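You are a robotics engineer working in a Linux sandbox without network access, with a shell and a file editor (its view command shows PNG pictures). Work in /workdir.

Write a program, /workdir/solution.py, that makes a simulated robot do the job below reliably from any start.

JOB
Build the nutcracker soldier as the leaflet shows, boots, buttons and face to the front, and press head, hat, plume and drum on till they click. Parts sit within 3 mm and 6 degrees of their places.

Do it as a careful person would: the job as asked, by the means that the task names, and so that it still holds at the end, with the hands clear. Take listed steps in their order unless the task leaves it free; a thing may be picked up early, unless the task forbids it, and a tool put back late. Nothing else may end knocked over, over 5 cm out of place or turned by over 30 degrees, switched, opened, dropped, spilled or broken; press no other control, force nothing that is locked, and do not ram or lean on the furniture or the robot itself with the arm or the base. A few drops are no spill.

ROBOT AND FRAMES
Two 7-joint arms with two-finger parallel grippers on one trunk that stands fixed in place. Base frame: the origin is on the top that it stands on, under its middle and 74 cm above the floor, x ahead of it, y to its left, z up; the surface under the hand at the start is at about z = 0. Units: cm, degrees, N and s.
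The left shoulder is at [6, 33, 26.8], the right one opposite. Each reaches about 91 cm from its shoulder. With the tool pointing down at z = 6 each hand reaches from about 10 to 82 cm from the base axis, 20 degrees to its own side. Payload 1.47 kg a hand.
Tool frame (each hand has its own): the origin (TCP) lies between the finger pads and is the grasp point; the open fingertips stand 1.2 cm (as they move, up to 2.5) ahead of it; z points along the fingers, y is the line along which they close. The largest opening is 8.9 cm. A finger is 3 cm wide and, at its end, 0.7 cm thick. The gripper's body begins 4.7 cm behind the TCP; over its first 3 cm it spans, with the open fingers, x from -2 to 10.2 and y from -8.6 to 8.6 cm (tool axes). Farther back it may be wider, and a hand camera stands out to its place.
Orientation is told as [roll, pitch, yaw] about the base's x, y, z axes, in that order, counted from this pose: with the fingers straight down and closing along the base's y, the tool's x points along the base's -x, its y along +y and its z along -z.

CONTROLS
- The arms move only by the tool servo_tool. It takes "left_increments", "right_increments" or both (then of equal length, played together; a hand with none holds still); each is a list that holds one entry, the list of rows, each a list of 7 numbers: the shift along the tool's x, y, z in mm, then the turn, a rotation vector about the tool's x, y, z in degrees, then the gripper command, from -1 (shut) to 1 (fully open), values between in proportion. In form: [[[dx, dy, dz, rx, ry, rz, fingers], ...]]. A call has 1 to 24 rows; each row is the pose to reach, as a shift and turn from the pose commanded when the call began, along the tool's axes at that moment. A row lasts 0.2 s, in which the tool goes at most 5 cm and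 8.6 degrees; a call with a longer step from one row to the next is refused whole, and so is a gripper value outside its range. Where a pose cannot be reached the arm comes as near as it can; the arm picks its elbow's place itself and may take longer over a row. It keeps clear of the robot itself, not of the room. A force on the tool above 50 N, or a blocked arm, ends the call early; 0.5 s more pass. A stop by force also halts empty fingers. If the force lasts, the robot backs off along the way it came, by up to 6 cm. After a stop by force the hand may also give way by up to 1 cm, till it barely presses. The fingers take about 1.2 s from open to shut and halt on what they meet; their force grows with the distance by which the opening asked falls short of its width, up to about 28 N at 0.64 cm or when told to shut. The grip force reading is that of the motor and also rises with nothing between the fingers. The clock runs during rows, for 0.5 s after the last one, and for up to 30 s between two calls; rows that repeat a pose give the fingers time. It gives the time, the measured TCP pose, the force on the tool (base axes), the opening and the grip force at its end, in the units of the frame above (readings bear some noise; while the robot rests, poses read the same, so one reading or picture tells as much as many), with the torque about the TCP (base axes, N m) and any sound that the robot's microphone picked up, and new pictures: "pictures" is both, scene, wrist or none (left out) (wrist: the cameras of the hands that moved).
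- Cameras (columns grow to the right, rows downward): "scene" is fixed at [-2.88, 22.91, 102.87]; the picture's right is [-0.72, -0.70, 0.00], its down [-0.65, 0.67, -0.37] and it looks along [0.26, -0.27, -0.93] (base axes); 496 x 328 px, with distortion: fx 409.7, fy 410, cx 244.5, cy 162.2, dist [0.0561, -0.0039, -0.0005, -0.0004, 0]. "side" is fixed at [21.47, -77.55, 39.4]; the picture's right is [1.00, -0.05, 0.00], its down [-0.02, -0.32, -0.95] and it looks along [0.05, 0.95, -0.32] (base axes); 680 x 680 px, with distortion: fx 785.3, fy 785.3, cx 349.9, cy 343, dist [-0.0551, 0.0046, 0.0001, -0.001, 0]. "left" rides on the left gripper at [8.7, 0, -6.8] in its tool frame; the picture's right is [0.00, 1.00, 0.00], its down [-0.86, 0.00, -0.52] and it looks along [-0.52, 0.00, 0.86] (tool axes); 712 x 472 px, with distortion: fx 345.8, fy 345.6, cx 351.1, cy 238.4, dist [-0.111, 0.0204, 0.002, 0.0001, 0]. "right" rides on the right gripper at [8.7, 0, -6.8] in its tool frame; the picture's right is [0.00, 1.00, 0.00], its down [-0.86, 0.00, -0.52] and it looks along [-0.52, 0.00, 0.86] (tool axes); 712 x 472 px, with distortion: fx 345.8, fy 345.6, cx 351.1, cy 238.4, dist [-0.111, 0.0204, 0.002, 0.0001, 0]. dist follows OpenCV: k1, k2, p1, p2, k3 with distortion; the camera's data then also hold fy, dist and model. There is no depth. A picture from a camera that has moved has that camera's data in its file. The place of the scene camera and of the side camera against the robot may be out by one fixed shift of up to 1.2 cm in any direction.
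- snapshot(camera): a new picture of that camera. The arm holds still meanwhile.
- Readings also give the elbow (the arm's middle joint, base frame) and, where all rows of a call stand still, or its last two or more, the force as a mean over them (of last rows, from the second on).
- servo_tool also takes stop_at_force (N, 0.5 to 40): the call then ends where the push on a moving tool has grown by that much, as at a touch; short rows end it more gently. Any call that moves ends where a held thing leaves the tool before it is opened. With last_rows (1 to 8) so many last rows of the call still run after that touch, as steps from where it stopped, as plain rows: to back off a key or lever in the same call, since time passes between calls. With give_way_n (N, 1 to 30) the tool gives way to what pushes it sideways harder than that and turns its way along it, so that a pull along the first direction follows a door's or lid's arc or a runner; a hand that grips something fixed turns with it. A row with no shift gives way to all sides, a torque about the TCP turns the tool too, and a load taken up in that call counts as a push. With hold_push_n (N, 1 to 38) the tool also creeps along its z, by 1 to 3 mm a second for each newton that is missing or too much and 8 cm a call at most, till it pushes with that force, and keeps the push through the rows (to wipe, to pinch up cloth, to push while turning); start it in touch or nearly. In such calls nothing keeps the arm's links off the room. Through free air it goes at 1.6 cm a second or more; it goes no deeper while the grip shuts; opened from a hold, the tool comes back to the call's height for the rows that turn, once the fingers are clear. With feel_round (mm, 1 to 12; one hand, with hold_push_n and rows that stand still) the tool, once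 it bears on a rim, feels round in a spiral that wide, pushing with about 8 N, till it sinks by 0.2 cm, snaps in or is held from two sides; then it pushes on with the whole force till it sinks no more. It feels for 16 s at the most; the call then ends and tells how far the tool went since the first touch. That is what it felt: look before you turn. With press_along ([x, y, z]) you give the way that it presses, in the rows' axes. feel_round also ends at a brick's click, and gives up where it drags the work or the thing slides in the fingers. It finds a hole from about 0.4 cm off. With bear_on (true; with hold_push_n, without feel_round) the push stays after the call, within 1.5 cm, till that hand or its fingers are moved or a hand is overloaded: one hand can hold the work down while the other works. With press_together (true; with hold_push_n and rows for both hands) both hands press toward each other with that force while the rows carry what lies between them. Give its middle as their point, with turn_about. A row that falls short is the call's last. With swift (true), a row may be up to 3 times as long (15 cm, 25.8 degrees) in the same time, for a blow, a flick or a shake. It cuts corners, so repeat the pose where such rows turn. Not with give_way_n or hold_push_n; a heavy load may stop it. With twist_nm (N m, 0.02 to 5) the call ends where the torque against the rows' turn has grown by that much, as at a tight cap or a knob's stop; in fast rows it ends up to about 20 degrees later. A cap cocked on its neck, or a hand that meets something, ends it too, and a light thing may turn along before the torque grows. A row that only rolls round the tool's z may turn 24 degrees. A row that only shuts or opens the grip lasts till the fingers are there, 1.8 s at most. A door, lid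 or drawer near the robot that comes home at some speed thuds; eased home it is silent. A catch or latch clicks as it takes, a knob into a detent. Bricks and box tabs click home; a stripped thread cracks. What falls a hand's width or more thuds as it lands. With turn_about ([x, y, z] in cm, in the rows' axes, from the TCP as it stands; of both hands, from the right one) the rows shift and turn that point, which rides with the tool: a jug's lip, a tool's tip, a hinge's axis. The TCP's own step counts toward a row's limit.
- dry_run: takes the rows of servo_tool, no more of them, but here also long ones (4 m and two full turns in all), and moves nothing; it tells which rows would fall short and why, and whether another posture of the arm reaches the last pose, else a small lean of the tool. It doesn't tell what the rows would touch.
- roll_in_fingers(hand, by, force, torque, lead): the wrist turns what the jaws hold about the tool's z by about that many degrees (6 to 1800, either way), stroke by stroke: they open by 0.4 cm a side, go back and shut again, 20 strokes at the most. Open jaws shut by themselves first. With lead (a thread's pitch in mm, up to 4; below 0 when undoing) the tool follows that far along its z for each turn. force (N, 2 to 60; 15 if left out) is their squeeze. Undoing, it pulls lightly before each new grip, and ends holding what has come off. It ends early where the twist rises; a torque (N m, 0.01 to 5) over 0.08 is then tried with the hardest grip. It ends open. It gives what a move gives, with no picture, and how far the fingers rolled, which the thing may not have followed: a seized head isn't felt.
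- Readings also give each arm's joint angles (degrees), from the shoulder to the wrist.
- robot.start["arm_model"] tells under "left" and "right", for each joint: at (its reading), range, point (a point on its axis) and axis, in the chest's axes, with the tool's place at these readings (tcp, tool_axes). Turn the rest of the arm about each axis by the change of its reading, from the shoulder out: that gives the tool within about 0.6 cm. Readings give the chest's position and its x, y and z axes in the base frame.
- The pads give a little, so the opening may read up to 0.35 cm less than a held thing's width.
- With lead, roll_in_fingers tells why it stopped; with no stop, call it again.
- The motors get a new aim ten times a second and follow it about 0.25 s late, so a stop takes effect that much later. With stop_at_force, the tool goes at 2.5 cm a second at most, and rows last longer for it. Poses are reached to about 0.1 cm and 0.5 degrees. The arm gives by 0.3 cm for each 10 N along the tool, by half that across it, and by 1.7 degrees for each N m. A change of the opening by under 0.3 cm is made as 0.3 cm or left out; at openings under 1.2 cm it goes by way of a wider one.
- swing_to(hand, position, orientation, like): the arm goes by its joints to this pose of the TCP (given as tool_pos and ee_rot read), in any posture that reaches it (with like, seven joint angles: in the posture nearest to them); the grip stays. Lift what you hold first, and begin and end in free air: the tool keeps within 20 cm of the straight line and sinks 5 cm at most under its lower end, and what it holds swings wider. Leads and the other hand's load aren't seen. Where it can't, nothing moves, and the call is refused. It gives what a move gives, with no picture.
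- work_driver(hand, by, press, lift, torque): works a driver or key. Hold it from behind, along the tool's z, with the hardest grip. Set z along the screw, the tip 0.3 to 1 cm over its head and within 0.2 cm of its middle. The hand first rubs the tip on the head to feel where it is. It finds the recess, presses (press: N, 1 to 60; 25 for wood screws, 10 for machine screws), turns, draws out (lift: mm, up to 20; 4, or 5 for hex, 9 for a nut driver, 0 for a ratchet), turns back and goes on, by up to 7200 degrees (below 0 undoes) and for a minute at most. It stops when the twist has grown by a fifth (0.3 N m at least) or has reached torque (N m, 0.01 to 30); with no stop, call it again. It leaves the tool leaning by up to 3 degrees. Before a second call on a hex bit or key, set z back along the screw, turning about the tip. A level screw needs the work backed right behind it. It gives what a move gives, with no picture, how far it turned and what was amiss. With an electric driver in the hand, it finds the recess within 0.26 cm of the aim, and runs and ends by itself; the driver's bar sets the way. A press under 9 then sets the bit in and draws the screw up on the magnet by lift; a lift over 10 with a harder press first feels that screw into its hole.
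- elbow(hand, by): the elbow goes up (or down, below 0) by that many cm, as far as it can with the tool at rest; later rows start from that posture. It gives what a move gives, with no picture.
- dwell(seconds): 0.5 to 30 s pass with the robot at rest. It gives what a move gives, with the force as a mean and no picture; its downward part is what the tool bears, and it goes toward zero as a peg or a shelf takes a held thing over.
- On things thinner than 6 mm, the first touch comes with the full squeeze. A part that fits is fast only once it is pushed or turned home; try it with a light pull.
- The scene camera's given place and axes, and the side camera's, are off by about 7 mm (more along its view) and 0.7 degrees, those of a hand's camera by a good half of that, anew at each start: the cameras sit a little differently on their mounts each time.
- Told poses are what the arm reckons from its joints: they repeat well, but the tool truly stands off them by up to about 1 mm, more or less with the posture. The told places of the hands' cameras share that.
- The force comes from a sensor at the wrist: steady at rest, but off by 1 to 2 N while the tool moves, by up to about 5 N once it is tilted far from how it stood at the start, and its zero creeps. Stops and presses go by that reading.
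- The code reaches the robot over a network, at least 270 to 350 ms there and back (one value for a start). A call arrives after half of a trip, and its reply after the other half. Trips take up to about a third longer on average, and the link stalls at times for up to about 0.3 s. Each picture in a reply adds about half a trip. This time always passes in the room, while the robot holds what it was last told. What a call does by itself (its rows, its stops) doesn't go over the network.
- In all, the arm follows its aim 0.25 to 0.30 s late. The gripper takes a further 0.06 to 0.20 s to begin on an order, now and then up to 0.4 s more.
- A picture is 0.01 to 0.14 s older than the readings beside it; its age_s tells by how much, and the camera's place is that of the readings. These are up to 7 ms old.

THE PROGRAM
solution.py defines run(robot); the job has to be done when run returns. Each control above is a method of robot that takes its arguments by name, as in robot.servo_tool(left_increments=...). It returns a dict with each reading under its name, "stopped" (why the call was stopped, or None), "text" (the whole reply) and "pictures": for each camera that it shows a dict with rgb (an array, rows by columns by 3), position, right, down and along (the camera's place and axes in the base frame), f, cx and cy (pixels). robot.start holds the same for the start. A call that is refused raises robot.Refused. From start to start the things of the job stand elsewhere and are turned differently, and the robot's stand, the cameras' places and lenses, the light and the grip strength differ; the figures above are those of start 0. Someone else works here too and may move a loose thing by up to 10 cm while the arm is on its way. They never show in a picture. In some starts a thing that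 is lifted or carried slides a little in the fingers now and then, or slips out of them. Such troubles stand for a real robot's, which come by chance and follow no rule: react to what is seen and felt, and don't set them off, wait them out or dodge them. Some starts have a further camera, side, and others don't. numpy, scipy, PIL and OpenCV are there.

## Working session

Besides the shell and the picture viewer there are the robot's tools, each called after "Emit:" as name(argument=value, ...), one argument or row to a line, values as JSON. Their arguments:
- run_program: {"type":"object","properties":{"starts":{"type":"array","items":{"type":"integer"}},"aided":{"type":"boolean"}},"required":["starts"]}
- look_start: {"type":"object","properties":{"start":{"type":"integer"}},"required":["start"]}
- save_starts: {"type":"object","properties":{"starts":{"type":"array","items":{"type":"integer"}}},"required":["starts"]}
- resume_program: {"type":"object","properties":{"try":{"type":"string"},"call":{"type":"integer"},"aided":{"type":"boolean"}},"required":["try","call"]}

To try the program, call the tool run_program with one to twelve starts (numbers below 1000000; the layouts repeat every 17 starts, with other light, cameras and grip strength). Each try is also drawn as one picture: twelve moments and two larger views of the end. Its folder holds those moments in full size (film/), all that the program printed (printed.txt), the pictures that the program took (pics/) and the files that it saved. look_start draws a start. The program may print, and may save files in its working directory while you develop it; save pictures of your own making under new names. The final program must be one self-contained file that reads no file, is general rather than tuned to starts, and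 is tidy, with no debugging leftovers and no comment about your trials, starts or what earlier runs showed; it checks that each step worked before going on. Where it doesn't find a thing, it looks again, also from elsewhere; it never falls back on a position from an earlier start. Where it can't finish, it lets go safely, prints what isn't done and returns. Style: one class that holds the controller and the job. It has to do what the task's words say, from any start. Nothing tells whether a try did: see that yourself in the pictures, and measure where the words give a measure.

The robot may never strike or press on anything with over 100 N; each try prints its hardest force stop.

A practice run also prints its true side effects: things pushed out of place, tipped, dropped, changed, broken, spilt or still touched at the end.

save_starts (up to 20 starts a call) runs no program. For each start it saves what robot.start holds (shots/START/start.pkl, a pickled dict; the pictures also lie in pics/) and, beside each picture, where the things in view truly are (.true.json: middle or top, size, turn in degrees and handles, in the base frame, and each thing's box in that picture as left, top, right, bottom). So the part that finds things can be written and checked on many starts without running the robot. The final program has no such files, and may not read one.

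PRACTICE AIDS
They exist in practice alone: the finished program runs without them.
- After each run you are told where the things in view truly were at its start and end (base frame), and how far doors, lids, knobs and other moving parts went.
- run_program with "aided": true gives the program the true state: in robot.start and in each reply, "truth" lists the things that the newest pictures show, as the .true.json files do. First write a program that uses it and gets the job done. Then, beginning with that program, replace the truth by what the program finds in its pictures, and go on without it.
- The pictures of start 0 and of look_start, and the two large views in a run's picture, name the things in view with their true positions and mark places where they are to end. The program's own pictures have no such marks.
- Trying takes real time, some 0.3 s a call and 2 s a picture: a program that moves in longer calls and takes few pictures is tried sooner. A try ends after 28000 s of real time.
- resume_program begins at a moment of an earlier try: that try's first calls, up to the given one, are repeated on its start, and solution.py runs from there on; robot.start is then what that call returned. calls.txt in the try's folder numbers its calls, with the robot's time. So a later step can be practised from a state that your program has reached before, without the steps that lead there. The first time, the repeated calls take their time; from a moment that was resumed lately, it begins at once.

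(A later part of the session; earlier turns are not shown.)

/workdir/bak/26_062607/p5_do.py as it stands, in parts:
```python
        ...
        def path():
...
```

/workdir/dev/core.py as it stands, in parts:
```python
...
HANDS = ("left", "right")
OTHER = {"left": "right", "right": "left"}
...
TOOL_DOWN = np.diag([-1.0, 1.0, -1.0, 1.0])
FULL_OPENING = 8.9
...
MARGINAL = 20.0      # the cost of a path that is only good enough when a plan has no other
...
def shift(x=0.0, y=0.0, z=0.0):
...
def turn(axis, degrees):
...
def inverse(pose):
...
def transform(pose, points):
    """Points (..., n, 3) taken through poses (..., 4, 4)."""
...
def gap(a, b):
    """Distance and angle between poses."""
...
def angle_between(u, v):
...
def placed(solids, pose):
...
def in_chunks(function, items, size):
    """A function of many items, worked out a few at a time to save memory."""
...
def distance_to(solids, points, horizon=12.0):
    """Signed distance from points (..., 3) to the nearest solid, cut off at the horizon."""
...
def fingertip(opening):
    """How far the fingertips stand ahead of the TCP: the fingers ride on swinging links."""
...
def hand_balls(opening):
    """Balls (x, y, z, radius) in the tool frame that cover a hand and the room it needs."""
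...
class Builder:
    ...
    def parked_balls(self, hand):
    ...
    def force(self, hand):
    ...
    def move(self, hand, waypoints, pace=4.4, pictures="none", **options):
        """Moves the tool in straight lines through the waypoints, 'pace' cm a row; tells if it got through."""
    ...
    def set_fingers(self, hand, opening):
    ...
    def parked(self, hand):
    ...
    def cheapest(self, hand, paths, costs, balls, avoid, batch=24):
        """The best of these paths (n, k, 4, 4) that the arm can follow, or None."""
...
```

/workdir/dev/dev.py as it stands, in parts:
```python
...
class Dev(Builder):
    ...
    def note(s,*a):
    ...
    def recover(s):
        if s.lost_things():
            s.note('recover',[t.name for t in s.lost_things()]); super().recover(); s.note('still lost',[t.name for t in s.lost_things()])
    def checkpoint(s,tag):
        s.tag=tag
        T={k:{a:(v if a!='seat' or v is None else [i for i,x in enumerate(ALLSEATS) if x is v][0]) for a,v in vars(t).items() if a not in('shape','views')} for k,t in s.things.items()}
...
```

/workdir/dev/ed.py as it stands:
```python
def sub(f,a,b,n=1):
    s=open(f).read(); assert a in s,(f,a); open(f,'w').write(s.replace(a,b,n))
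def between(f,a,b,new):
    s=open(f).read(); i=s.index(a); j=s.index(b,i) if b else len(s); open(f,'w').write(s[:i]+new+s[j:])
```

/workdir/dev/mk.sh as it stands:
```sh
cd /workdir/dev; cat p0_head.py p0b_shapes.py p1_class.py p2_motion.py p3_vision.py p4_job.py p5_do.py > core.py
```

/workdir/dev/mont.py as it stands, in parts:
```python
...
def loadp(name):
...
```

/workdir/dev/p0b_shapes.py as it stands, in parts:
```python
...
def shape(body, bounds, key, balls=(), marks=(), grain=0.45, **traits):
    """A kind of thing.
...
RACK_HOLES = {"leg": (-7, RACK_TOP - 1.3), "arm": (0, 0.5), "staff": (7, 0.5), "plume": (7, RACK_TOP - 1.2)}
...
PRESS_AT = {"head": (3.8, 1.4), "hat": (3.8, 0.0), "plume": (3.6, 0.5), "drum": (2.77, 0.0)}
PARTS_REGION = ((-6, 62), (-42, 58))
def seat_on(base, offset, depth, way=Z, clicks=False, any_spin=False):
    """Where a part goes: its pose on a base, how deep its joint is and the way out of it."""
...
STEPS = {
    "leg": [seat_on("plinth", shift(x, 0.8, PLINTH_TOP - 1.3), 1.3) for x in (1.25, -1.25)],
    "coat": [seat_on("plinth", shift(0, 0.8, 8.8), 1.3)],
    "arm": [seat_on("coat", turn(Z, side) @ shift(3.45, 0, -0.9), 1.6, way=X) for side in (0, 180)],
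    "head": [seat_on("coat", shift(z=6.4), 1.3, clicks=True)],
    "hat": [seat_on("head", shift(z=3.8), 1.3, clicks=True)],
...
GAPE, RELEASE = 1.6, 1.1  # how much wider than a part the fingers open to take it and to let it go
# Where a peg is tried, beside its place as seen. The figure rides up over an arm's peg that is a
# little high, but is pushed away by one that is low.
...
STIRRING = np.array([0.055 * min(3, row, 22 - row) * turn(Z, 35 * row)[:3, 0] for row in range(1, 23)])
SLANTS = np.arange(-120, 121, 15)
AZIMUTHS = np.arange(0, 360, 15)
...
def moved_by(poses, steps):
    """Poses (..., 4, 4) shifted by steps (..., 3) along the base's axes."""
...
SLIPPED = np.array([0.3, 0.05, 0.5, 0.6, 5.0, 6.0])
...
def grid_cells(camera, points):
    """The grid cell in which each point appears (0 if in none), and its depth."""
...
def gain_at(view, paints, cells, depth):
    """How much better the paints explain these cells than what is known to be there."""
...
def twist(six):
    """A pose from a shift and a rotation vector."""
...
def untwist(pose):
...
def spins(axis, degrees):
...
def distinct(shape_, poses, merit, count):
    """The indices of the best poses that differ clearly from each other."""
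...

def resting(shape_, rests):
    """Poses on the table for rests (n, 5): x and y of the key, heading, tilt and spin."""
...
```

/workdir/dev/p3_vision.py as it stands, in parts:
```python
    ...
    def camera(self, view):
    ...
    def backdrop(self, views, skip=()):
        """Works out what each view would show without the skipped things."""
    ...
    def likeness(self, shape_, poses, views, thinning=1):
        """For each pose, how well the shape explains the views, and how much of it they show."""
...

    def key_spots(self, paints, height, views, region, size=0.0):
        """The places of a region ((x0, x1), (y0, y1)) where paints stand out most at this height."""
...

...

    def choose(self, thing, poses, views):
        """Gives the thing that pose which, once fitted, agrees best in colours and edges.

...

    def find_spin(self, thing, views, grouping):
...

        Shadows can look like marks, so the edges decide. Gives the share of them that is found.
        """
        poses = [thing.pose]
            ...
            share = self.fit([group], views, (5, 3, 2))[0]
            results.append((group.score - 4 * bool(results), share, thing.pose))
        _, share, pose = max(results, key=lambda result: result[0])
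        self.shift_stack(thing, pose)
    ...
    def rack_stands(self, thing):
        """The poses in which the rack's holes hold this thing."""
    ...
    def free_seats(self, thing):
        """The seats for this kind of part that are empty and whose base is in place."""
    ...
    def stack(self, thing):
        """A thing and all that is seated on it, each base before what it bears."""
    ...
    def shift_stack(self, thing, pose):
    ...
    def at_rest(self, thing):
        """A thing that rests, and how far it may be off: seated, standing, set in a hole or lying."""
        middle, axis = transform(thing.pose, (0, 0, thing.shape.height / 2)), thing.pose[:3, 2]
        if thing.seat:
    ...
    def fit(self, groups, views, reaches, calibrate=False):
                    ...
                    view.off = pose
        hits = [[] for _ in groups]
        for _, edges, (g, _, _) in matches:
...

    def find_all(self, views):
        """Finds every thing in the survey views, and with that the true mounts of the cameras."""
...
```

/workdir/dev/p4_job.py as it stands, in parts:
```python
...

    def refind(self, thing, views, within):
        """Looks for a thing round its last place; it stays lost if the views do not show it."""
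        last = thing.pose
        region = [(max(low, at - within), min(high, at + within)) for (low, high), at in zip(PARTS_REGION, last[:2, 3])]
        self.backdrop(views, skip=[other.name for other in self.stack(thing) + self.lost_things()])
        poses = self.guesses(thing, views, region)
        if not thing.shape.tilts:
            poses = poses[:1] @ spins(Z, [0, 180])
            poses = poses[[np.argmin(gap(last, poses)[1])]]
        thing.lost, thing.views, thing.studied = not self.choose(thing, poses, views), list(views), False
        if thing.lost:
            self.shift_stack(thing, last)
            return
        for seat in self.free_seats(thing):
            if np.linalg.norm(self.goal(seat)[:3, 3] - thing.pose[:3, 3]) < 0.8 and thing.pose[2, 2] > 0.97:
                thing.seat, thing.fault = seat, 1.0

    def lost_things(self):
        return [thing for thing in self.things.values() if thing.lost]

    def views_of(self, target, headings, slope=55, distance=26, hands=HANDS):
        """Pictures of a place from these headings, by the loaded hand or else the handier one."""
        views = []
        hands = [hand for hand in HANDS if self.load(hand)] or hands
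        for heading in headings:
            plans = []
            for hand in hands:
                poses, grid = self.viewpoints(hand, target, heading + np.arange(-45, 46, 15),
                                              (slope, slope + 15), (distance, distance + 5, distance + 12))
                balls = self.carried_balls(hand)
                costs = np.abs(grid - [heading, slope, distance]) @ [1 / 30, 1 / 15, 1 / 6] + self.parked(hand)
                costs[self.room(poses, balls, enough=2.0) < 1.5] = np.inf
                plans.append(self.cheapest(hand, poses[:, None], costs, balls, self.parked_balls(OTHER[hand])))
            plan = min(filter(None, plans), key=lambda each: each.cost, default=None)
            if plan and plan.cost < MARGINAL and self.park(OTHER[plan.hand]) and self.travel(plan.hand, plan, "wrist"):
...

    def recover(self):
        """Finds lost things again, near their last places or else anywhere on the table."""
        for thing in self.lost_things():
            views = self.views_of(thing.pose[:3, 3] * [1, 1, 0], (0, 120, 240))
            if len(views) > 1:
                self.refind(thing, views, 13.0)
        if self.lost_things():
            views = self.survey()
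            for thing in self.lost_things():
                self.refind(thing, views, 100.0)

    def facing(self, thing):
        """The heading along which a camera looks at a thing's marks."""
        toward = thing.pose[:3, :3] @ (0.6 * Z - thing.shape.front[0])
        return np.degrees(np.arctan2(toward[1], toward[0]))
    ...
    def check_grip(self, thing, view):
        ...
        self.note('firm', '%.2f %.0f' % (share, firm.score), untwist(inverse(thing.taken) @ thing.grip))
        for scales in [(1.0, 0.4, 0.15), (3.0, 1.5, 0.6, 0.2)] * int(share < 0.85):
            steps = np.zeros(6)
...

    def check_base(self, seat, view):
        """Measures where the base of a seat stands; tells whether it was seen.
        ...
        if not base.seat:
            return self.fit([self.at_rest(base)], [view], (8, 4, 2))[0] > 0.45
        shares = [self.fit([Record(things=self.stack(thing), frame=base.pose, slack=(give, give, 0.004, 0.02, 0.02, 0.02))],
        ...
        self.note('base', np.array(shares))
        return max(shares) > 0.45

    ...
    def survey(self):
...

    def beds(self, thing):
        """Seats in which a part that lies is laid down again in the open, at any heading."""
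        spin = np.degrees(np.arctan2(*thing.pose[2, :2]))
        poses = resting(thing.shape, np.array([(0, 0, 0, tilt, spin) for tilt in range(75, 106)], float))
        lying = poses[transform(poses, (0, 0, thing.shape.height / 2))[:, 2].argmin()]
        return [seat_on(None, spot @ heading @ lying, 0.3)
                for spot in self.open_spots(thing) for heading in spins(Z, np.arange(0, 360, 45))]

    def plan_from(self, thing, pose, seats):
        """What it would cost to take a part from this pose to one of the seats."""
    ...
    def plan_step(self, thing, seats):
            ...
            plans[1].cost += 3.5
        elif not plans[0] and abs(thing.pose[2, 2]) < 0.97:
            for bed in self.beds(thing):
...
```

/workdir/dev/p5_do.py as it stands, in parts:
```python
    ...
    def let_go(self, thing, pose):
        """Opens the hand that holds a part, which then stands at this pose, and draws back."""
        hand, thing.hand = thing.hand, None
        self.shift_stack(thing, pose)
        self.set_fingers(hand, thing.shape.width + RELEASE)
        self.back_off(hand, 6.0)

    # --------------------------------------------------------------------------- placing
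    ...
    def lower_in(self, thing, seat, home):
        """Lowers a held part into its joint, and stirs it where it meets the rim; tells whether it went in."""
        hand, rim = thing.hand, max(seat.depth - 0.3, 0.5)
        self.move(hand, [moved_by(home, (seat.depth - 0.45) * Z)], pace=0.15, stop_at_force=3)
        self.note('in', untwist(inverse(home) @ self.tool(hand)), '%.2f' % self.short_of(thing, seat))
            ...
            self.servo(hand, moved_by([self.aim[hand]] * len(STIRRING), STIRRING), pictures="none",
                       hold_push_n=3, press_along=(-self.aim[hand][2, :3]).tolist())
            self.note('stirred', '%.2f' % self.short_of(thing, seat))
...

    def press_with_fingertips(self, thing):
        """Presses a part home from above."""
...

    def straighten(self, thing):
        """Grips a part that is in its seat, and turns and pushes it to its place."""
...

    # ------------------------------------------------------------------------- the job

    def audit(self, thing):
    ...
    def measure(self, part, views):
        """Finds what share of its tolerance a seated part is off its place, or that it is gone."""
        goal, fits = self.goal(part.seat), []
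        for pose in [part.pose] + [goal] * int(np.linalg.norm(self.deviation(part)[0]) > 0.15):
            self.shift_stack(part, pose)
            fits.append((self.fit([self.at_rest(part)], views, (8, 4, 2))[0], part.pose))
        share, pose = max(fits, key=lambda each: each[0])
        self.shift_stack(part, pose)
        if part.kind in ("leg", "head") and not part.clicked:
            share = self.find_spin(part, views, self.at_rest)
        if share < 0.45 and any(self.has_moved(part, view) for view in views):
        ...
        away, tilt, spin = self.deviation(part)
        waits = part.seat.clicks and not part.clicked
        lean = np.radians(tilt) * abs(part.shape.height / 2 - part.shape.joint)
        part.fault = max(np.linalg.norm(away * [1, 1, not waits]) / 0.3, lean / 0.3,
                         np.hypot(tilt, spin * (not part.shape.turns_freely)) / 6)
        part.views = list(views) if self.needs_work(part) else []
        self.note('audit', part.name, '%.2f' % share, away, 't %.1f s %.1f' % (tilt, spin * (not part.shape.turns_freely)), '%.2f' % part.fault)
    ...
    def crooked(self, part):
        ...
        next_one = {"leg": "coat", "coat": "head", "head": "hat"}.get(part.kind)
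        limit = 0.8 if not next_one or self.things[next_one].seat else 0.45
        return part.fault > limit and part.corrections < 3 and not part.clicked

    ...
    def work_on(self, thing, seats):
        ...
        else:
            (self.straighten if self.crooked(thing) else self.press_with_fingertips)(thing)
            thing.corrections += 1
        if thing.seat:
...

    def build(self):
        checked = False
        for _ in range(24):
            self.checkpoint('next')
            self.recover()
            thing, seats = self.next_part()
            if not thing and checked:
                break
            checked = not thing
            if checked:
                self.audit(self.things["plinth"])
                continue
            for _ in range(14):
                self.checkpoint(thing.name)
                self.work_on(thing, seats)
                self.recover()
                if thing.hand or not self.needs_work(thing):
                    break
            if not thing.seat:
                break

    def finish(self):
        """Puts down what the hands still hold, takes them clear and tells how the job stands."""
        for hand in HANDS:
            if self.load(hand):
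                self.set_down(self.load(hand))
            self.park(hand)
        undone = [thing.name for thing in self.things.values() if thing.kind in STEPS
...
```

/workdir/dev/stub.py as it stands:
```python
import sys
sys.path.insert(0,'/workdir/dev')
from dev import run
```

View /workdir/view/a.png

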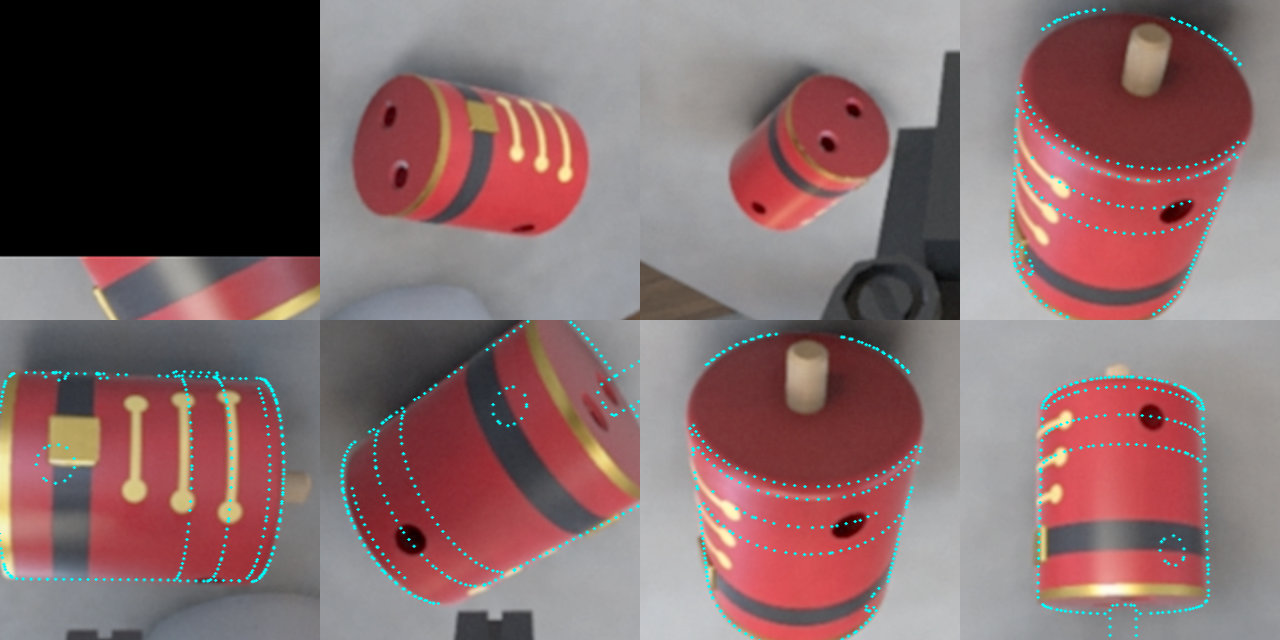

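```bash
cd /workdir/dev; cat > e.py <<'E'
from ed import *
# ---- shapes
sub('p0b_shapes.py','SLANTS = np.arange(-120, 121, 15)','SLANTS = np.arange(-150, 151, 15)')
between('p0b_shapes.py','def resting(shape_, rests):',None,'''def floor_under(points, slabs):
    """The height of the top that lies under each point: the table's or a slab's."""
    floor = np.zeros(points.shape[:-1])
    for slab in slabs:
        size = slab.shape.bounds[0].points.max(0)
        over = (np.abs(transform(inverse(slab.pose), points)[..., :2]) < size[:2] - 0.2).all(-1)
        floor = np.maximum(floor, size[2] * over)
    return floor


def resting(shape_, rests, slabs=()):
    """Poses on the table or the slabs for rests (n, 5): x and y of the key, heading, tilt and spin."""
    poses = spins(Z, rests[:, 2]) @ spins(X, rests[:, 3]) @ spins(Z, rests[:, 4])
    poses[:, :2, 3] = rests[:, :2] - shape_.key[1] * poses[:, :2, 2]
    points = transform(poses, np.vstack([shape_.corners, shape_.points[::12]]) if slabs else shape_.corners)
    poses[:, 2, 3] = (floor_under(points, slabs) - points[..., 2]).max(1)
    return poses


def end_for_end(shape_, rests):
    """The rests in which a part takes the same room, with its ends exchanged."""
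    to_middle = (shape_.points[:, 2].mean() - shape_.key[1]) * resting(shape_, rests)[:, :2, 2]
    return np.column_stack([rests[:, :2] + 2 * to_middle, rests[:, 2] + 180, 180 - rests[:, 3], rests[:, 4]])


''')
# ---- vision
between('p3_vision.py','    def key_spots(','    def choose(','''    def key_spots(self, paints, height, views, region, slabs, size=0.0):
        """The places of a region ((x0, x1), (y0, y1)) where paints stand out most at this height."""
        places = np.stack(np.meshgrid(*(np.arange(*span, 0.5) for span in region), [height]), -1)[:, :, 0]
        places[..., 2] += floor_under(places, slabs)
        total = np.zeros(places.shape[:2])
        for view in views:
            cells = grid_cells(self.camera(view), places)
            total += np.max([gain_at(view, paint, *cells)[0] for paint in paints], axis=0).clip(-0.7)
        total = ndimage.gaussian_filter(total, max(1.5, 0.4 * size))
        peaks = (total == ndimage.maximum_filter(total, 5)) & (total >= min(0.2 * total.max(), total.max()))
        return places[peaks][np.argsort(-total[peaks])[:8], :2]

    def refine_rests(self, shape_, rests, spread, views, slabs=(), tilts=(0, 180)):
        """Improves rests by random search; gives the poses of the best few that differ."""
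        def merit_of(some, thinning):
            return in_chunks(lambda part: self.likeness(shape_, resting(shape_, part, slabs), views, thinning)[0],
                             some.reshape(-1, 5), 600).reshape(some.shape[:-1])

        rests = np.tile(rests, (1 + 600 // len(rests), 1)).astype(float)
        rests[:, :2] += spread[:2] * self.random.normal(size=(len(rests), 2))
        merit = merit_of(rests, 6)
        for keep, scale, thinning in ((14, 1, 6), (10, 0.7, 4), (6, 0.4, 2), (6, 0.3, 2), (4, 0.12, 1)):
            rests = rests[distinct(shape_, resting(shape_, rests, slabs), merit, keep)]
            noise = np.insert(self.random.normal(size=(len(rests), 24, 5)), 0, 0, axis=1)
            rests = rests[:, None] + scale * noise * spread
            rests[..., 3] = rests[..., 3].clip(*tilts)
            merit = merit_of(rests, thinning)
            rests, merit = rests[np.arange(len(rests)), merit.argmax(1)], merit.max(1)
            if scale == 0.4 and shape_.tilts:
                best, leans = rests[np.argsort(-merit)[:2]], (0,)
                if spread[3]:
                    best, leans = np.vstack([best, end_for_end(shape_, best)]), (0, -10, 10)
                rests = np.array([(*rest[:3], np.clip(rest[3] + lean, *tilts), spin) for rest in best
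                                  for lean in leans for spin in range(0, 1 if shape_.turns_freely else 360, 10)])
                merit = merit_of(rests, thinning)
        return list(resting(shape_, rests, slabs))

    def guesses(self, thing, views, region):
        """Likely poses of a thing in a region, standing, lying or in the rack, the best first.

        A part that was lost may have fallen: onto the rack or the plinth, or to any tilt.
        """
        shape_, poses, fallen = thing.shape, [], thing.lost and thing.kind in STEPS
        slabs = [self.things["rack"], self.things["plinth"]] if fallen else []
        paints, height = shape_.key
        turns, swivel = ([0], 0) if shape_.turns_freely else (np.arange(0, 360, 20), 15)
        stands = [pose for stand in self.rack_stands(thing) for pose in stand @ spins(Z, turns)]
        if stands and thing.name in ("staff", "plume") and not fallen:
            merit, shown = self.likeness(shape_, np.array(stands), views)
            if (merit / (shown + 1)).max() > 0.3:
                return stands[merit.argmax()][None]
        if thing.name == "leaflet":
            rests = product(*(np.arange(*span, 1.5) for span in region), range(-105, -70, 6), [0], [0])
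            poses += self.refine_rests(shape_, np.array(list(rests)), (0.7, 0.7, 3, 0, 0), views)
        elif thing.name not in ("staff", "plume"):
            size = np.ptp(shape_.corners[:, 0])
            spots, wide = self.key_spots(paints, height, views, region, slabs, size), max(0.5, size / 7)
            for tilt in (0, 180) if fallen and thing.kind not in RACK_HOLES else (0,):
                rests = np.array([(*spot, heading, tilt, 0) for spot in spots for heading in turns])
                poses += self.refine_rests(shape_, rests, (wide, wide, swivel, 0, 0), views, slabs)
        if shape_.tilts:
            spots = self.key_spots(paints, max(shape_.width / 2, 1.0), views, region, slabs)
            lying = ((65, 90, 110) if np.ptp(shape_.tilts) > 50 else (90,), shape_.tilts)
            for tilts, limits in [lying] + [((35, 70, 110, 145), (15, 165))] * fallen:
                rests = np.array([(*spot, heading, tilt, spin) for spot in spots for heading in range(0, 360, 20)
                                  for tilt in tilts for spin in (0, 90, 180, 270)[:len(turns)]])
                poses += self.refine_rests(shape_, rests, (0.6, 0.6, 10, 6, 2 * swivel), views, slabs, limits)
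        poses = np.array(poses + stands + [pose for seat in self.free_seats(thing)
                                           for pose in self.goal(seat) @ spins(Z, turns)])
        merit = self.likeness(shape_, poses, views)[0]
        best = distinct(shape_, poses, merit, 6 if fallen else 4)
        return poses[best[merit[best] >= min(0.6 * merit.max(), merit.max())]]

''')
sub('p3_vision.py','''        Shadows can look like marks, so the edges decide. Gives the share of them that is found.
''','''        Shadows on the table can look like marks, so there the edges have the say. Gives the
        share of the edges that is found.
''')
sub('p3_vision.py','''            results.append((group.score - 4 * bool(results), share, thing.pose))
''','''            colours = self.likeness(thing.shape.marks, thing.pose[None], views)[0][0] if thing.shape.marks else 0
            trust = 0.07 if thing.seat or thing.hand else 0.02
            results.append((group.score + trust * colours - 3 * bool(results), share, thing.pose))
''')
between('p3_vision.py','        hits = [[] for _ in groups]','    def find_all','''        shares = []
        for g, group in enumerate(groups):
            miss, weight = np.hstack([np.zeros((2, 0))] + [[edges.miss, edges.weight]
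                                                           for _, edges, slots in matches if slots[0] == g])
            group.score = 1.5 * np.sum(weight * np.exp(-(miss / 1.5) ** 2) - 0.35)
            shares.append(np.mean((np.abs(miss) < 1.2) & (weight > 0.2)) if len(miss) > 12 else 0.0)
        return shares

''')
# ---- keeping track
between('p4_job.py','    def refind(','    def lost_things','''    def refind(self, thing, views, within):
        """Gives a lost thing its likeliest pose round its place; tells whether that can be trusted."""
        middle = self.middle(thing)[:2].clip(*np.transpose(PARTS_REGION))
        region = [(max(low, at - within), min(high, at + within)) for (low, high), at in zip(PARTS_REGION, middle)]
        self.backdrop(views, skip=[other.name for other in self.stack(thing) + self.lost_things()])
        poses = self.guesses(thing, views, region)
        if not thing.shape.tilts:
            poses = poses[:1] @ spins(Z, [0, 180])
            poses = poses[[np.argmin(gap(thing.pose, poses)[1])]]
        return self.choose(thing, poses, views)

    def look_for(self, thing, views, within):
        """Looks for a lost thing in the views, and then closely if it has fallen or is in doubt."""
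        last = thing.pose
        found = self.refind(thing, views, within)
        self.note('refind', thing.name, found, self.middle(thing), '%.0f' % angle_between(thing.pose[:3, 2], Z))
        if thing.kind in STEPS and not (found and thing.pose[2, 2] > 0.97 and gap(last, thing.pose)[0] < 3):
            close = self.views_of(self.middle(thing), self.random.uniform(120) + np.arange(0, 360, 120), 50, 21)
            views = close + views[:8 * (len(close) < 3)]
            found = self.refind(thing, views, 4.0)
            self.note('closely', thing.name, found, len(close), self.middle(thing), '%.0f' % angle_between(thing.pose[:3, 2], Z))
        thing.lost, thing.views, thing.studied = not found, list(views), False
        if thing.lost:
            self.shift_stack(thing, last)
            return
        for seat in self.free_seats(thing):
            if np.linalg.norm(self.goal(seat)[:3, 3] - thing.pose[:3, 3]) < 0.8 and thing.pose[2, 2] > 0.97:
                thing.seat, thing.fault = seat, 1.0

    @staticmethod
    def middle(thing):
        return transform(thing.pose, (0, 0, thing.shape.height / 2))

''')
between('p4_job.py','    def recover(self):','    def facing','''    def recover(self):
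        """Finds lost things again, near their last places or else anywhere on the table."""
        for _ in range(3):
            for thing in self.lost_things():
                views = self.views_of(thing.pose[:3, 3] * [1, 1, 0], self.random.uniform(120) + np.arange(0, 360, 120))
                if len(views) > 1:
                    self.look_for(thing, views, 13.0)
            if not self.lost_things():
                return
            views = self.survey()
            for thing in self.lost_things():
                self.look_for(thing, views, 100.0)

''')
between('p4_job.py','        for scales in [(1.0, 0.4, 0.15)','    def check_base','''        for thing.pose in self.slipped_poses(thing, before, pivot, view, shown[1]) if share < 0.85 else ():
            loose = self.held(thing, SLIPPED)
            found = self.fit([loose], [view], (6, 3, 2))[0]
            if found > max(share + 0.12, 0.6) and loose.score > firm.score + 10:
                self.note('SLID', '%.2f %.0f' % (found, loose.score), untwist(inverse(before) @ thing.pose))
                thing.grip = thing.taken = inverse(tool) @ thing.pose
                share, firm = found, loose
            if share > 0.65:
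                break
        thing.pose = tool @ thing.grip

    def slipped_poses(self, thing, before, pivot, view, shown):
        """Where a held part may have slid: to where its colours show, or just along its axis."""
        for scales in ((1.0, 0.4, 0.15), (3.0, 1.5, 0.6, 0.2)):
            steps = np.zeros(6)
            for scale in scales:
                steps = steps + np.insert(self.random.normal(size=(200, 6)), 0, 0, axis=0) * SLIPPED * scale
                poses = np.array([pivot @ twist(step) @ inverse(pivot) @ before for step in steps])
                merit, area = self.likeness(thing.shape, poses, [view], 2)
                best = np.argmax(merit / (area + 0.3 * shown + 1) - 0.02 * np.sum((steps / SLIPPED / scales[0]) ** 2, 1))
                steps = steps[best]
            yield poses[best]
        for along in (-0.3, 0.3, -0.6, 0.6, -0.9, 0.9, -1.2, -1.5, -1.8):
            yield before @ shift(z=along)

''')
sub('p4_job.py','''        for thing.pose in self.slipped_poses(thing, before, pivot, view, shown[1]) if share < 0.85 else ():
''','''        for pose in self.slipped_poses(thing, before, pivot, view, shown[1]) if share < 0.85 else ():
            thing.pose = pose
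''')
sub('p4_job.py','(8, 4, 2))[0] > 0.45','(8, 4, 2))[0] > 0.35')
sub('p4_job.py','return max(shares) > 0.45','return max(shares) > 0.3')
between('p4_job.py','    def beds(','    def plan_from','''    def beds(self, thing):
        """Seats in which a part that has fallen is laid down again in the open, at any heading."""
        spin = np.degrees(np.arctan2(*thing.pose[2, :2]))
        poses = resting(thing.shape, np.array([(0, 0, 0, tilt, spin) for tilt in range(75, 106)], float))
        lying = poses[transform(poses, (0, 0, thing.shape.height / 2))[:, 2].argmin()]
        return [seat_on(None, spot @ heading @ lying, 0.3, any_spin=thing.kind not in RACK_HOLES)
                for spot in self.open_spots(thing) for heading in spins(Z, np.arange(0, 360, 45))]

''')
sub('p4_job.py','elif not plans[0] and abs(thing.pose[2, 2]) < 0.97:','elif not plans[0] and thing.pose[2, 2] < 0.97:')
sub('p3_vision.py','middle, axis = transform(thing.pose, (0, 0, thing.shape.height / 2)), thing.pose[:3, 2]','middle, axis = self.middle(thing), thing.pose[:3, 2]')
# ---- doing
sub('p5_do.py','''        hand, rim = thing.hand, max(seat.depth - 0.3, 0.5)
''','''        hand, rim, rest = thing.hand, max(seat.depth - 0.3, 0.5), self.force(thing.hand)
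''')
sub('p5_do.py','hold_push_n=3, press_along','hold_push_n=max(3 + float(rest[2]), 1), press_along')
sub('p5_do.py','''        """Opens the hand that holds a part, which then stands at this pose, and draws back."""
        hand, thing.hand = thing.hand, None
        self.shift_stack(thing, pose)
''','''        """Opens the hand that holds a part, which then stands at this pose, and draws back."""
        hand, thing.hand = thing.hand, None
        self.shift_stack(thing, pose)
        if thing.kind == "staff":
            self.set_fingers(hand, STAFF_GUIDE)
''')
sub('p0b_shapes.py','# Where a peg is tried,','STAFF_GUIDE = 0.85  # the opening that holds the staff upright without gripping it\n# Where a peg is tried,')
between('p5_do.py','    def press_with_fingertips','    def straighten','''    def reach_for(self, thing, paths, costs, opening):
        """Takes the handier hand, with this opening, along the best of these paths (n, 3, 4, 4)
        to its second pose; gives the plan, or None."""
        balls = hand_balls(opening)
        room = self.room(paths, balls, skip=[thing.name]).min(1)
        costs = np.where(room > 0.2, costs - room, np.inf)
        plans = [self.cheapest(hand, paths, costs, balls, self.parked_balls(OTHER[hand])) for hand in HANDS]
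        plan = min(filter(None, plans), key=lambda each: each.cost + self.parked(each.hand), default=None)
        self.note('reach', thing.name, plan and (plan.hand, round(plan.cost, 1), plan.index))
        if not plan or plan.cost > MARGINAL - 1:
            return None
        self.set_fingers(plan.hand, opening)
        if self.start_of(plan.hand, plan.path[None], np.zeros(1)) is None:
            return None
        return plan if self.move(plan.hand, plan.path[1:2], pace=1.0, stop_at_force=4) else None

    def press_with_fingertips(self, thing):
        """Presses a part home from above."""
        height, opening = PRESS_AT[thing.kind]
        tools = thing.pose @ shift(z=height) @ spins(Z, AZIMUTHS) @ TOOL_DOWN @ shift(z=-fingertip(opening))
        plan = self.reach_for(thing, np.stack([moved_by(tools, 4 * Z), moved_by(tools, 0.8 * Z), tools], 1), 0, opening)
        if plan:
            hand, snaps = plan.hand, self.snaps
            self.move(hand, plan.path[2:], pace=0.15, stop_at_force=3)
            thing.clicked = self.snaps > snaps or self.press(hand, plan.path[2], 30)
            self.shift_stack(thing, moved_by(thing.pose, -thing.clicked * self.short_of(thing, thing.seat) * Z))
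            self.back_off(hand, 5.0)

    def nudge(self, arm):
        """Pushes an arm's shoulder home with an edge of the shut fingertips."""
        shoulder, way = self.goal(arm.seat) @ shift(arm.shape.width / 2 - 0.1, 0, arm.shape.joint), self.way_out(arm.seat)
        choices = list(product(range(-90, 91, 15), range(45, 91, 15), range(0, 360, 90)))
        tools = np.array([shoulder @ turn(X, lean) @ turn(Y, slant) @ shift((0.7 if roll % 180 else 1.5) * (slant < 90))
                          @ turn(Z, roll) @ TOOL_DOWN @ shift(z=-fingertip(0.0)) for lean, slant, roll in choices])
        before = moved_by(tools, (self.short_of(arm, arm.seat) + 0.6) * way)
        plan = self.reach_for(arm, np.stack([before @ shift(z=-4.0), before, tools], 1), 0, 0.0)
        if plan:
            self.move(plan.hand, plan.path[2:], pace=0.1, stop_at_force=4)
            self.shift_stack(arm, self.goal(arm.seat))
            self.move(plan.hand, plan.path[1:2], pace=0.1)
            self.back_off(plan.hand, 4.0)

    def stand_up(self, staff):
        """Brings the staff upright in its hole, between fingers that do not quite close on it."""
        goal = self.goal(staff.seat)
        lean = (inverse(goal) @ staff.pose)[:2, 2]
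        choices = np.array(list(product((6.0, 8.0, 10.0, 12.0), range(-75, 76, 15), (0, 180), range(-30, 31, 10))))
        tools = np.array([goal @ shift(z=height) @ turn(Z, np.degrees(np.arctan2(lean[1], lean[0])) + 90 + side + askew)
                          @ turn(Y, slant) @ TOOL_DOWN @ shift(z=1.0 - fingertip(STAFF_GUIDE))
                          for height, slant, side, askew in choices])
        paths = np.stack([tools @ shift(z=-6.0), tools @ shift(z=-2.5), tools], 1)
        own = distance_to(placed(staff.shape.bounds, staff.pose), transform(paths, hand_balls(2.2)[:, :3]))
        clear = (own - hand_balls(2.2)[:, 3]).min((1, 2)) > 0.2
        plan = self.reach_for(staff, paths, np.where(clear, (choices[:, 3] / 25) ** 2, np.inf), 2.2)
        if plan:
            if self.move(plan.hand, plan.path[2:], pace=0.5, stop_at_force=4):
                self.set_fingers(plan.hand, STAFF_GUIDE)
                self.set_fingers(plan.hand, 2.2)
                self.shift_stack(staff, goal)
            self.back_off(plan.hand, 6.0)

''')
between('p5_do.py','        goal, fits = self.goal(part.seat), []','        share, pose = max(fits','''        goal, fits = self.goal(part.seat), []
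        starts = [part.pose] + [goal] * int(np.linalg.norm(self.deviation(part)[0]) > 0.15)
        if part.kind == "staff":
            starts += [goal] + [goal @ turn(Z, way) @ turn(X, 2.7) for way in range(0, 360, 60)]
        for pose in starts:
            self.shift_stack(part, pose)
            fits.append((self.fit([self.at_rest(part)], views, (8, 4, 2))[0], part.pose))
''')
between('p5_do.py','        waits = part.seat.clicks','        part.views = list','''        waits = part.seat.clicks and not part.clicked
        middle = transform(inverse(goal), self.middle(part)) - part.shape.height / 2 * Z
        part.fault = max(*np.linalg.norm(np.array([away, middle]) * [1, 1, not waits], axis=1) / 0.3,
                         np.hypot(tilt, spin * (not part.shape.turns_freely)) / 6)
''')
sub('p5_do.py','''        limit = 0.8 if not next_one or self.things[next_one].seat else 0.45
''','''        limit = 0.45 if next_one and not self.things[next_one].seat else 0.65 if part.kind == "arm" else 0.8
''')
sub('p5_do.py','''            (self.straighten if self.crooked(thing) else self.press_with_fingertips)(thing)
''','''            self.correct(thing)
''')
sub('p5_do.py','''    # ------------------------------------------------------------------------- the job
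''','''    def correct(self, thing):
        """Sets right what is amiss with a seated part."""
        if not self.crooked(thing):
            self.press_with_fingertips(thing)
        elif thing.kind == "arm" and self.short_of(thing, thing.seat) > 0.08:
            self.nudge(thing)
        elif thing.kind == "staff" and self.short_of(thing, thing.seat) < 0.2:
            self.stand_up(thing)
        else:
            self.straighten(thing)

    # ------------------------------------------------------------------------- the job
''')
between('p5_do.py','    def build(self):','    def finish','''    def build(self):
        """Works through the leaflet. The whole figure is checked before the staff stands in
        the way of an arm, and at the end."""
        checked = False
        for _ in range(30):
            self.checkpoint('next')
            self.recover()
            thing, seats = self.next_part()
            if not checked and (not thing or (thing.kind == "staff" and not thing.seat)):
                self.audit(self.things["plinth"])
                checked = True
                continue
            if not thing or not self.see_through(thing, seats):
                return
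            checked = False

    def see_through(self, thing, seats):
        """Works on a part till it needs no more; tells whether it is in its seat then."""
        for _ in range(14):
            if thing.lost or thing.hand or not self.needs_work(thing):
                break
            self.checkpoint(thing.name)
            self.work_on(thing, seats)
            self.recover()
        return bool(thing.seat)

''')
E
python e.py; sh mk.sh; grep -n "play=" p0b_shapes.py; grep -n "self.lost_things()" p5_do.py
```

```text
133:        play=(0.1, 0.1, 0.3, 0.7, 0.7, 4.0)),
141:        joint=6.0, play=(0.3, 0.03, 0.04, 5.0, 1.0, 0.5)),
21:        self.note('inspect', '%.2f %.1f' % (distance, angle), [t.name for t in self.lost_things()])
22:        if self.lost_things() or distance > 0.4 or angle > 6:
380:            if self.lost_things():
386:            if not self.lost_things():
```

```bash
cd /workdir/dev; cat > e.py <<'E'
from ed import *
s=open('p4_job.py').read().replace('self.random.uniform(120) + np.arange(0, 360, 120)','self.all_round()'); open('p4_job.py','w').write(s)
sub('p4_job.py','''    def recover(self):
        """Finds lost things again, near their last places or else anywhere on the table."""
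''','''    def all_round(self):
        return self.random.uniform(0, 120) + np.array([0, 120, 240])

    def recover(self):
        """Finds lost things again, near their last places or anywhere on the table; tells if it did."""
''')
sub('p4_job.py','''            if not self.lost_things():
                return
            views = self.survey()
            for thing in self.lost_things():
                self.look_for(thing, views, 100.0)
''','''            views = self.survey() if self.lost_things() else []
            for thing in self.lost_things():
                self.look_for(thing, views, 100.0)
        return not self.lost_things()
''')
sub('p5_do.py','''            self.checkpoint('next')
            self.recover()
''','''            self.checkpoint('next')
            if not self.recover():
                return
''')
between('p5_do.py','    def see_through','    def finish','''    def see_through(self, thing, seats):
        """Works on a part till it needs no more; tells whether the job can go on."""
        for _ in range(14):
            self.checkpoint(thing.name)
            self.work_on(thing, seats)
            if thing.hand or not self.recover():
                return False
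            if not self.needs_work(thing):
                break
        return bool(thing.seat)

''')
sub('p5_do.py','''            if self.lost_things():
                views = []
                self.recover()
''','''            if self.lost_things():
                views = []
            if not self.recover():
                return
''')
sub('p5_do.py','''            fits.append((self.fit([self.at_rest(part)], views, (8, 4, 2))[0], part.pose))
        share, pose = max(fits, key=lambda each: each[0])
''','''            group = self.at_rest(part)
            fits.append((self.fit([group], views, (8, 4, 2))[0], group.score, part.pose))
        share, _, pose = max(fits, key=lambda each: each[1])
''')
sub('dev.py','''            s.note('recover',[t.name for t in s.lost_things()]); super().recover(); s.note('still lost',[t.name for t in s.lost_things()])
''','''            s.note('recover',[t.name for t in s.lost_things()]); super().recover(); s.note('still lost',[t.name for t in s.lost_things()])
        return not s.lost_things()
''')
E
python e.py; sh mk.sh
cat > e11.py <<'E'
"""drop injection: a carried part is let fall in mid-carry, once per part with some chance"""
from dev import *
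import dev
class E(Dev):
    P=.45
    def __init__(s,robot):
        super().__init__(robot); s.rng=np.random.default_rng(int(abs(robot.start['left_tool_pos'][0]*1000))+SEED); s.done=set(); s.armed=None
    def measure_grip(s,t):
        super().measure_grip(t); s.armed=None
        if t.name not in s.done and s.rng.random()<s.P: s.armed=t; s.left=s.rng.uniform(3,35)
        s.done.add(t.name)
    def line_up(s,*a):
        s.armed=None; return super().line_up(*a)
    def call(s,control,**a):
        t=s.armed
        if t and t.hand and control=='servo_tool' and t.hand+'_increments' in a:
            h=t.hand; rows=np.array(a[h+'_increments'][0]); d=np.cumsum(np.linalg.norm(np.diff(np.vstack([[0,0,0],rows[:,:3]]),axis=0),axis=1))/10
            z=transform(s.aim[h],rows[:,:3]/10)[:,2]; hit=(d>s.left)|(z>24)
            if hit.any():
                k=hit.argmax(); rows=rows[:k+3]; rows[k:,6]=2*(t.shape.width+1.2)/FULL_OPENING-1; s.armed=None; s.note('INJECT',t.name,s.middle(t),'z %.0f'%z[k])
                rows=np.vstack([rows,rows[-1:],rows[-1:],rows[-1:]])[:24]
                super().call(control,**{h+'_increments':[rows.tolist()]},pictures='none')
                r=super().call(control,**{h+'_increments':[[[0,0,0,0,0,0,-1]]*4]},pictures=a.get('pictures','none')); r['stopped']='injected'
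                return r
            s.left-=d[-1]
        return super().call(control,**a)
SEED=0
def run(robot): dev.run(robot,E)
E
sed 's/from dev import run/from e11 import run/' stub.py > ../solution.py
export OMP_NUM_THREADS=1 OPENBLAS_NUM_THREADS=1
cat > q24.py <<'E'
from rp import *
def test(run,name,ns,within,last):
    L=loadp(run); V=[]
    for n in ns:
        b,v,r=at(run,n,L); V.append(v)
        Q=[q for q in r['truth'] if kind_of(q['name'])==name.split()[-1]]; T=Q or T if 'T' in dir() else Q
    t=b.things[name]; t.pose=at(run,last,L)[0].things[name].pose; t.lost=True; t0=time.time()
    ok=b.refind(t,V,within); print(run,ok,b.middle(t),t.pose[:3,2],[(q['centre'],q['yaw'],q['tilt']) for q in T],'%.0fs'%(time.time()-t0))
test('019_start8','coat',[167,168,169],13,166)
L=loadp('019_start7'); ns=[r['n'] for _,r in L[1:] if 129<r['n']<=147 and r.get('pictures')]; print(ns)
test('019_start7','other leg',ns[:3],13,129)
test('019_start7','other leg',ns[3:],100,129)
E
python q24.py
```

```text
019_start8 True [ 10.36 -11.9    2.6 ] [-0.94 -0.33  0.01] [([10.4, -11.9, 2.6], 109.0, 90)] 2s
[130, 133, 134, 138, 139, 140, 141, 144, 145, 146, 147]
019_start7 True [26.95 28.06  4.02] [-0.29  0.94 -0.18] [([26.9, 28.0, 3.5], -163.0, 100), ([32.3, -0.7, 5.3], -59.0, 0)] 1s
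019_start7 True [26.88 28.09  4.04] [-0.3   0.94 -0.17] [([26.9, 28.0, 3.5], -163.0, 100), ([32.3, -0.7, 5.3], -59.0, 0)] 2s
```

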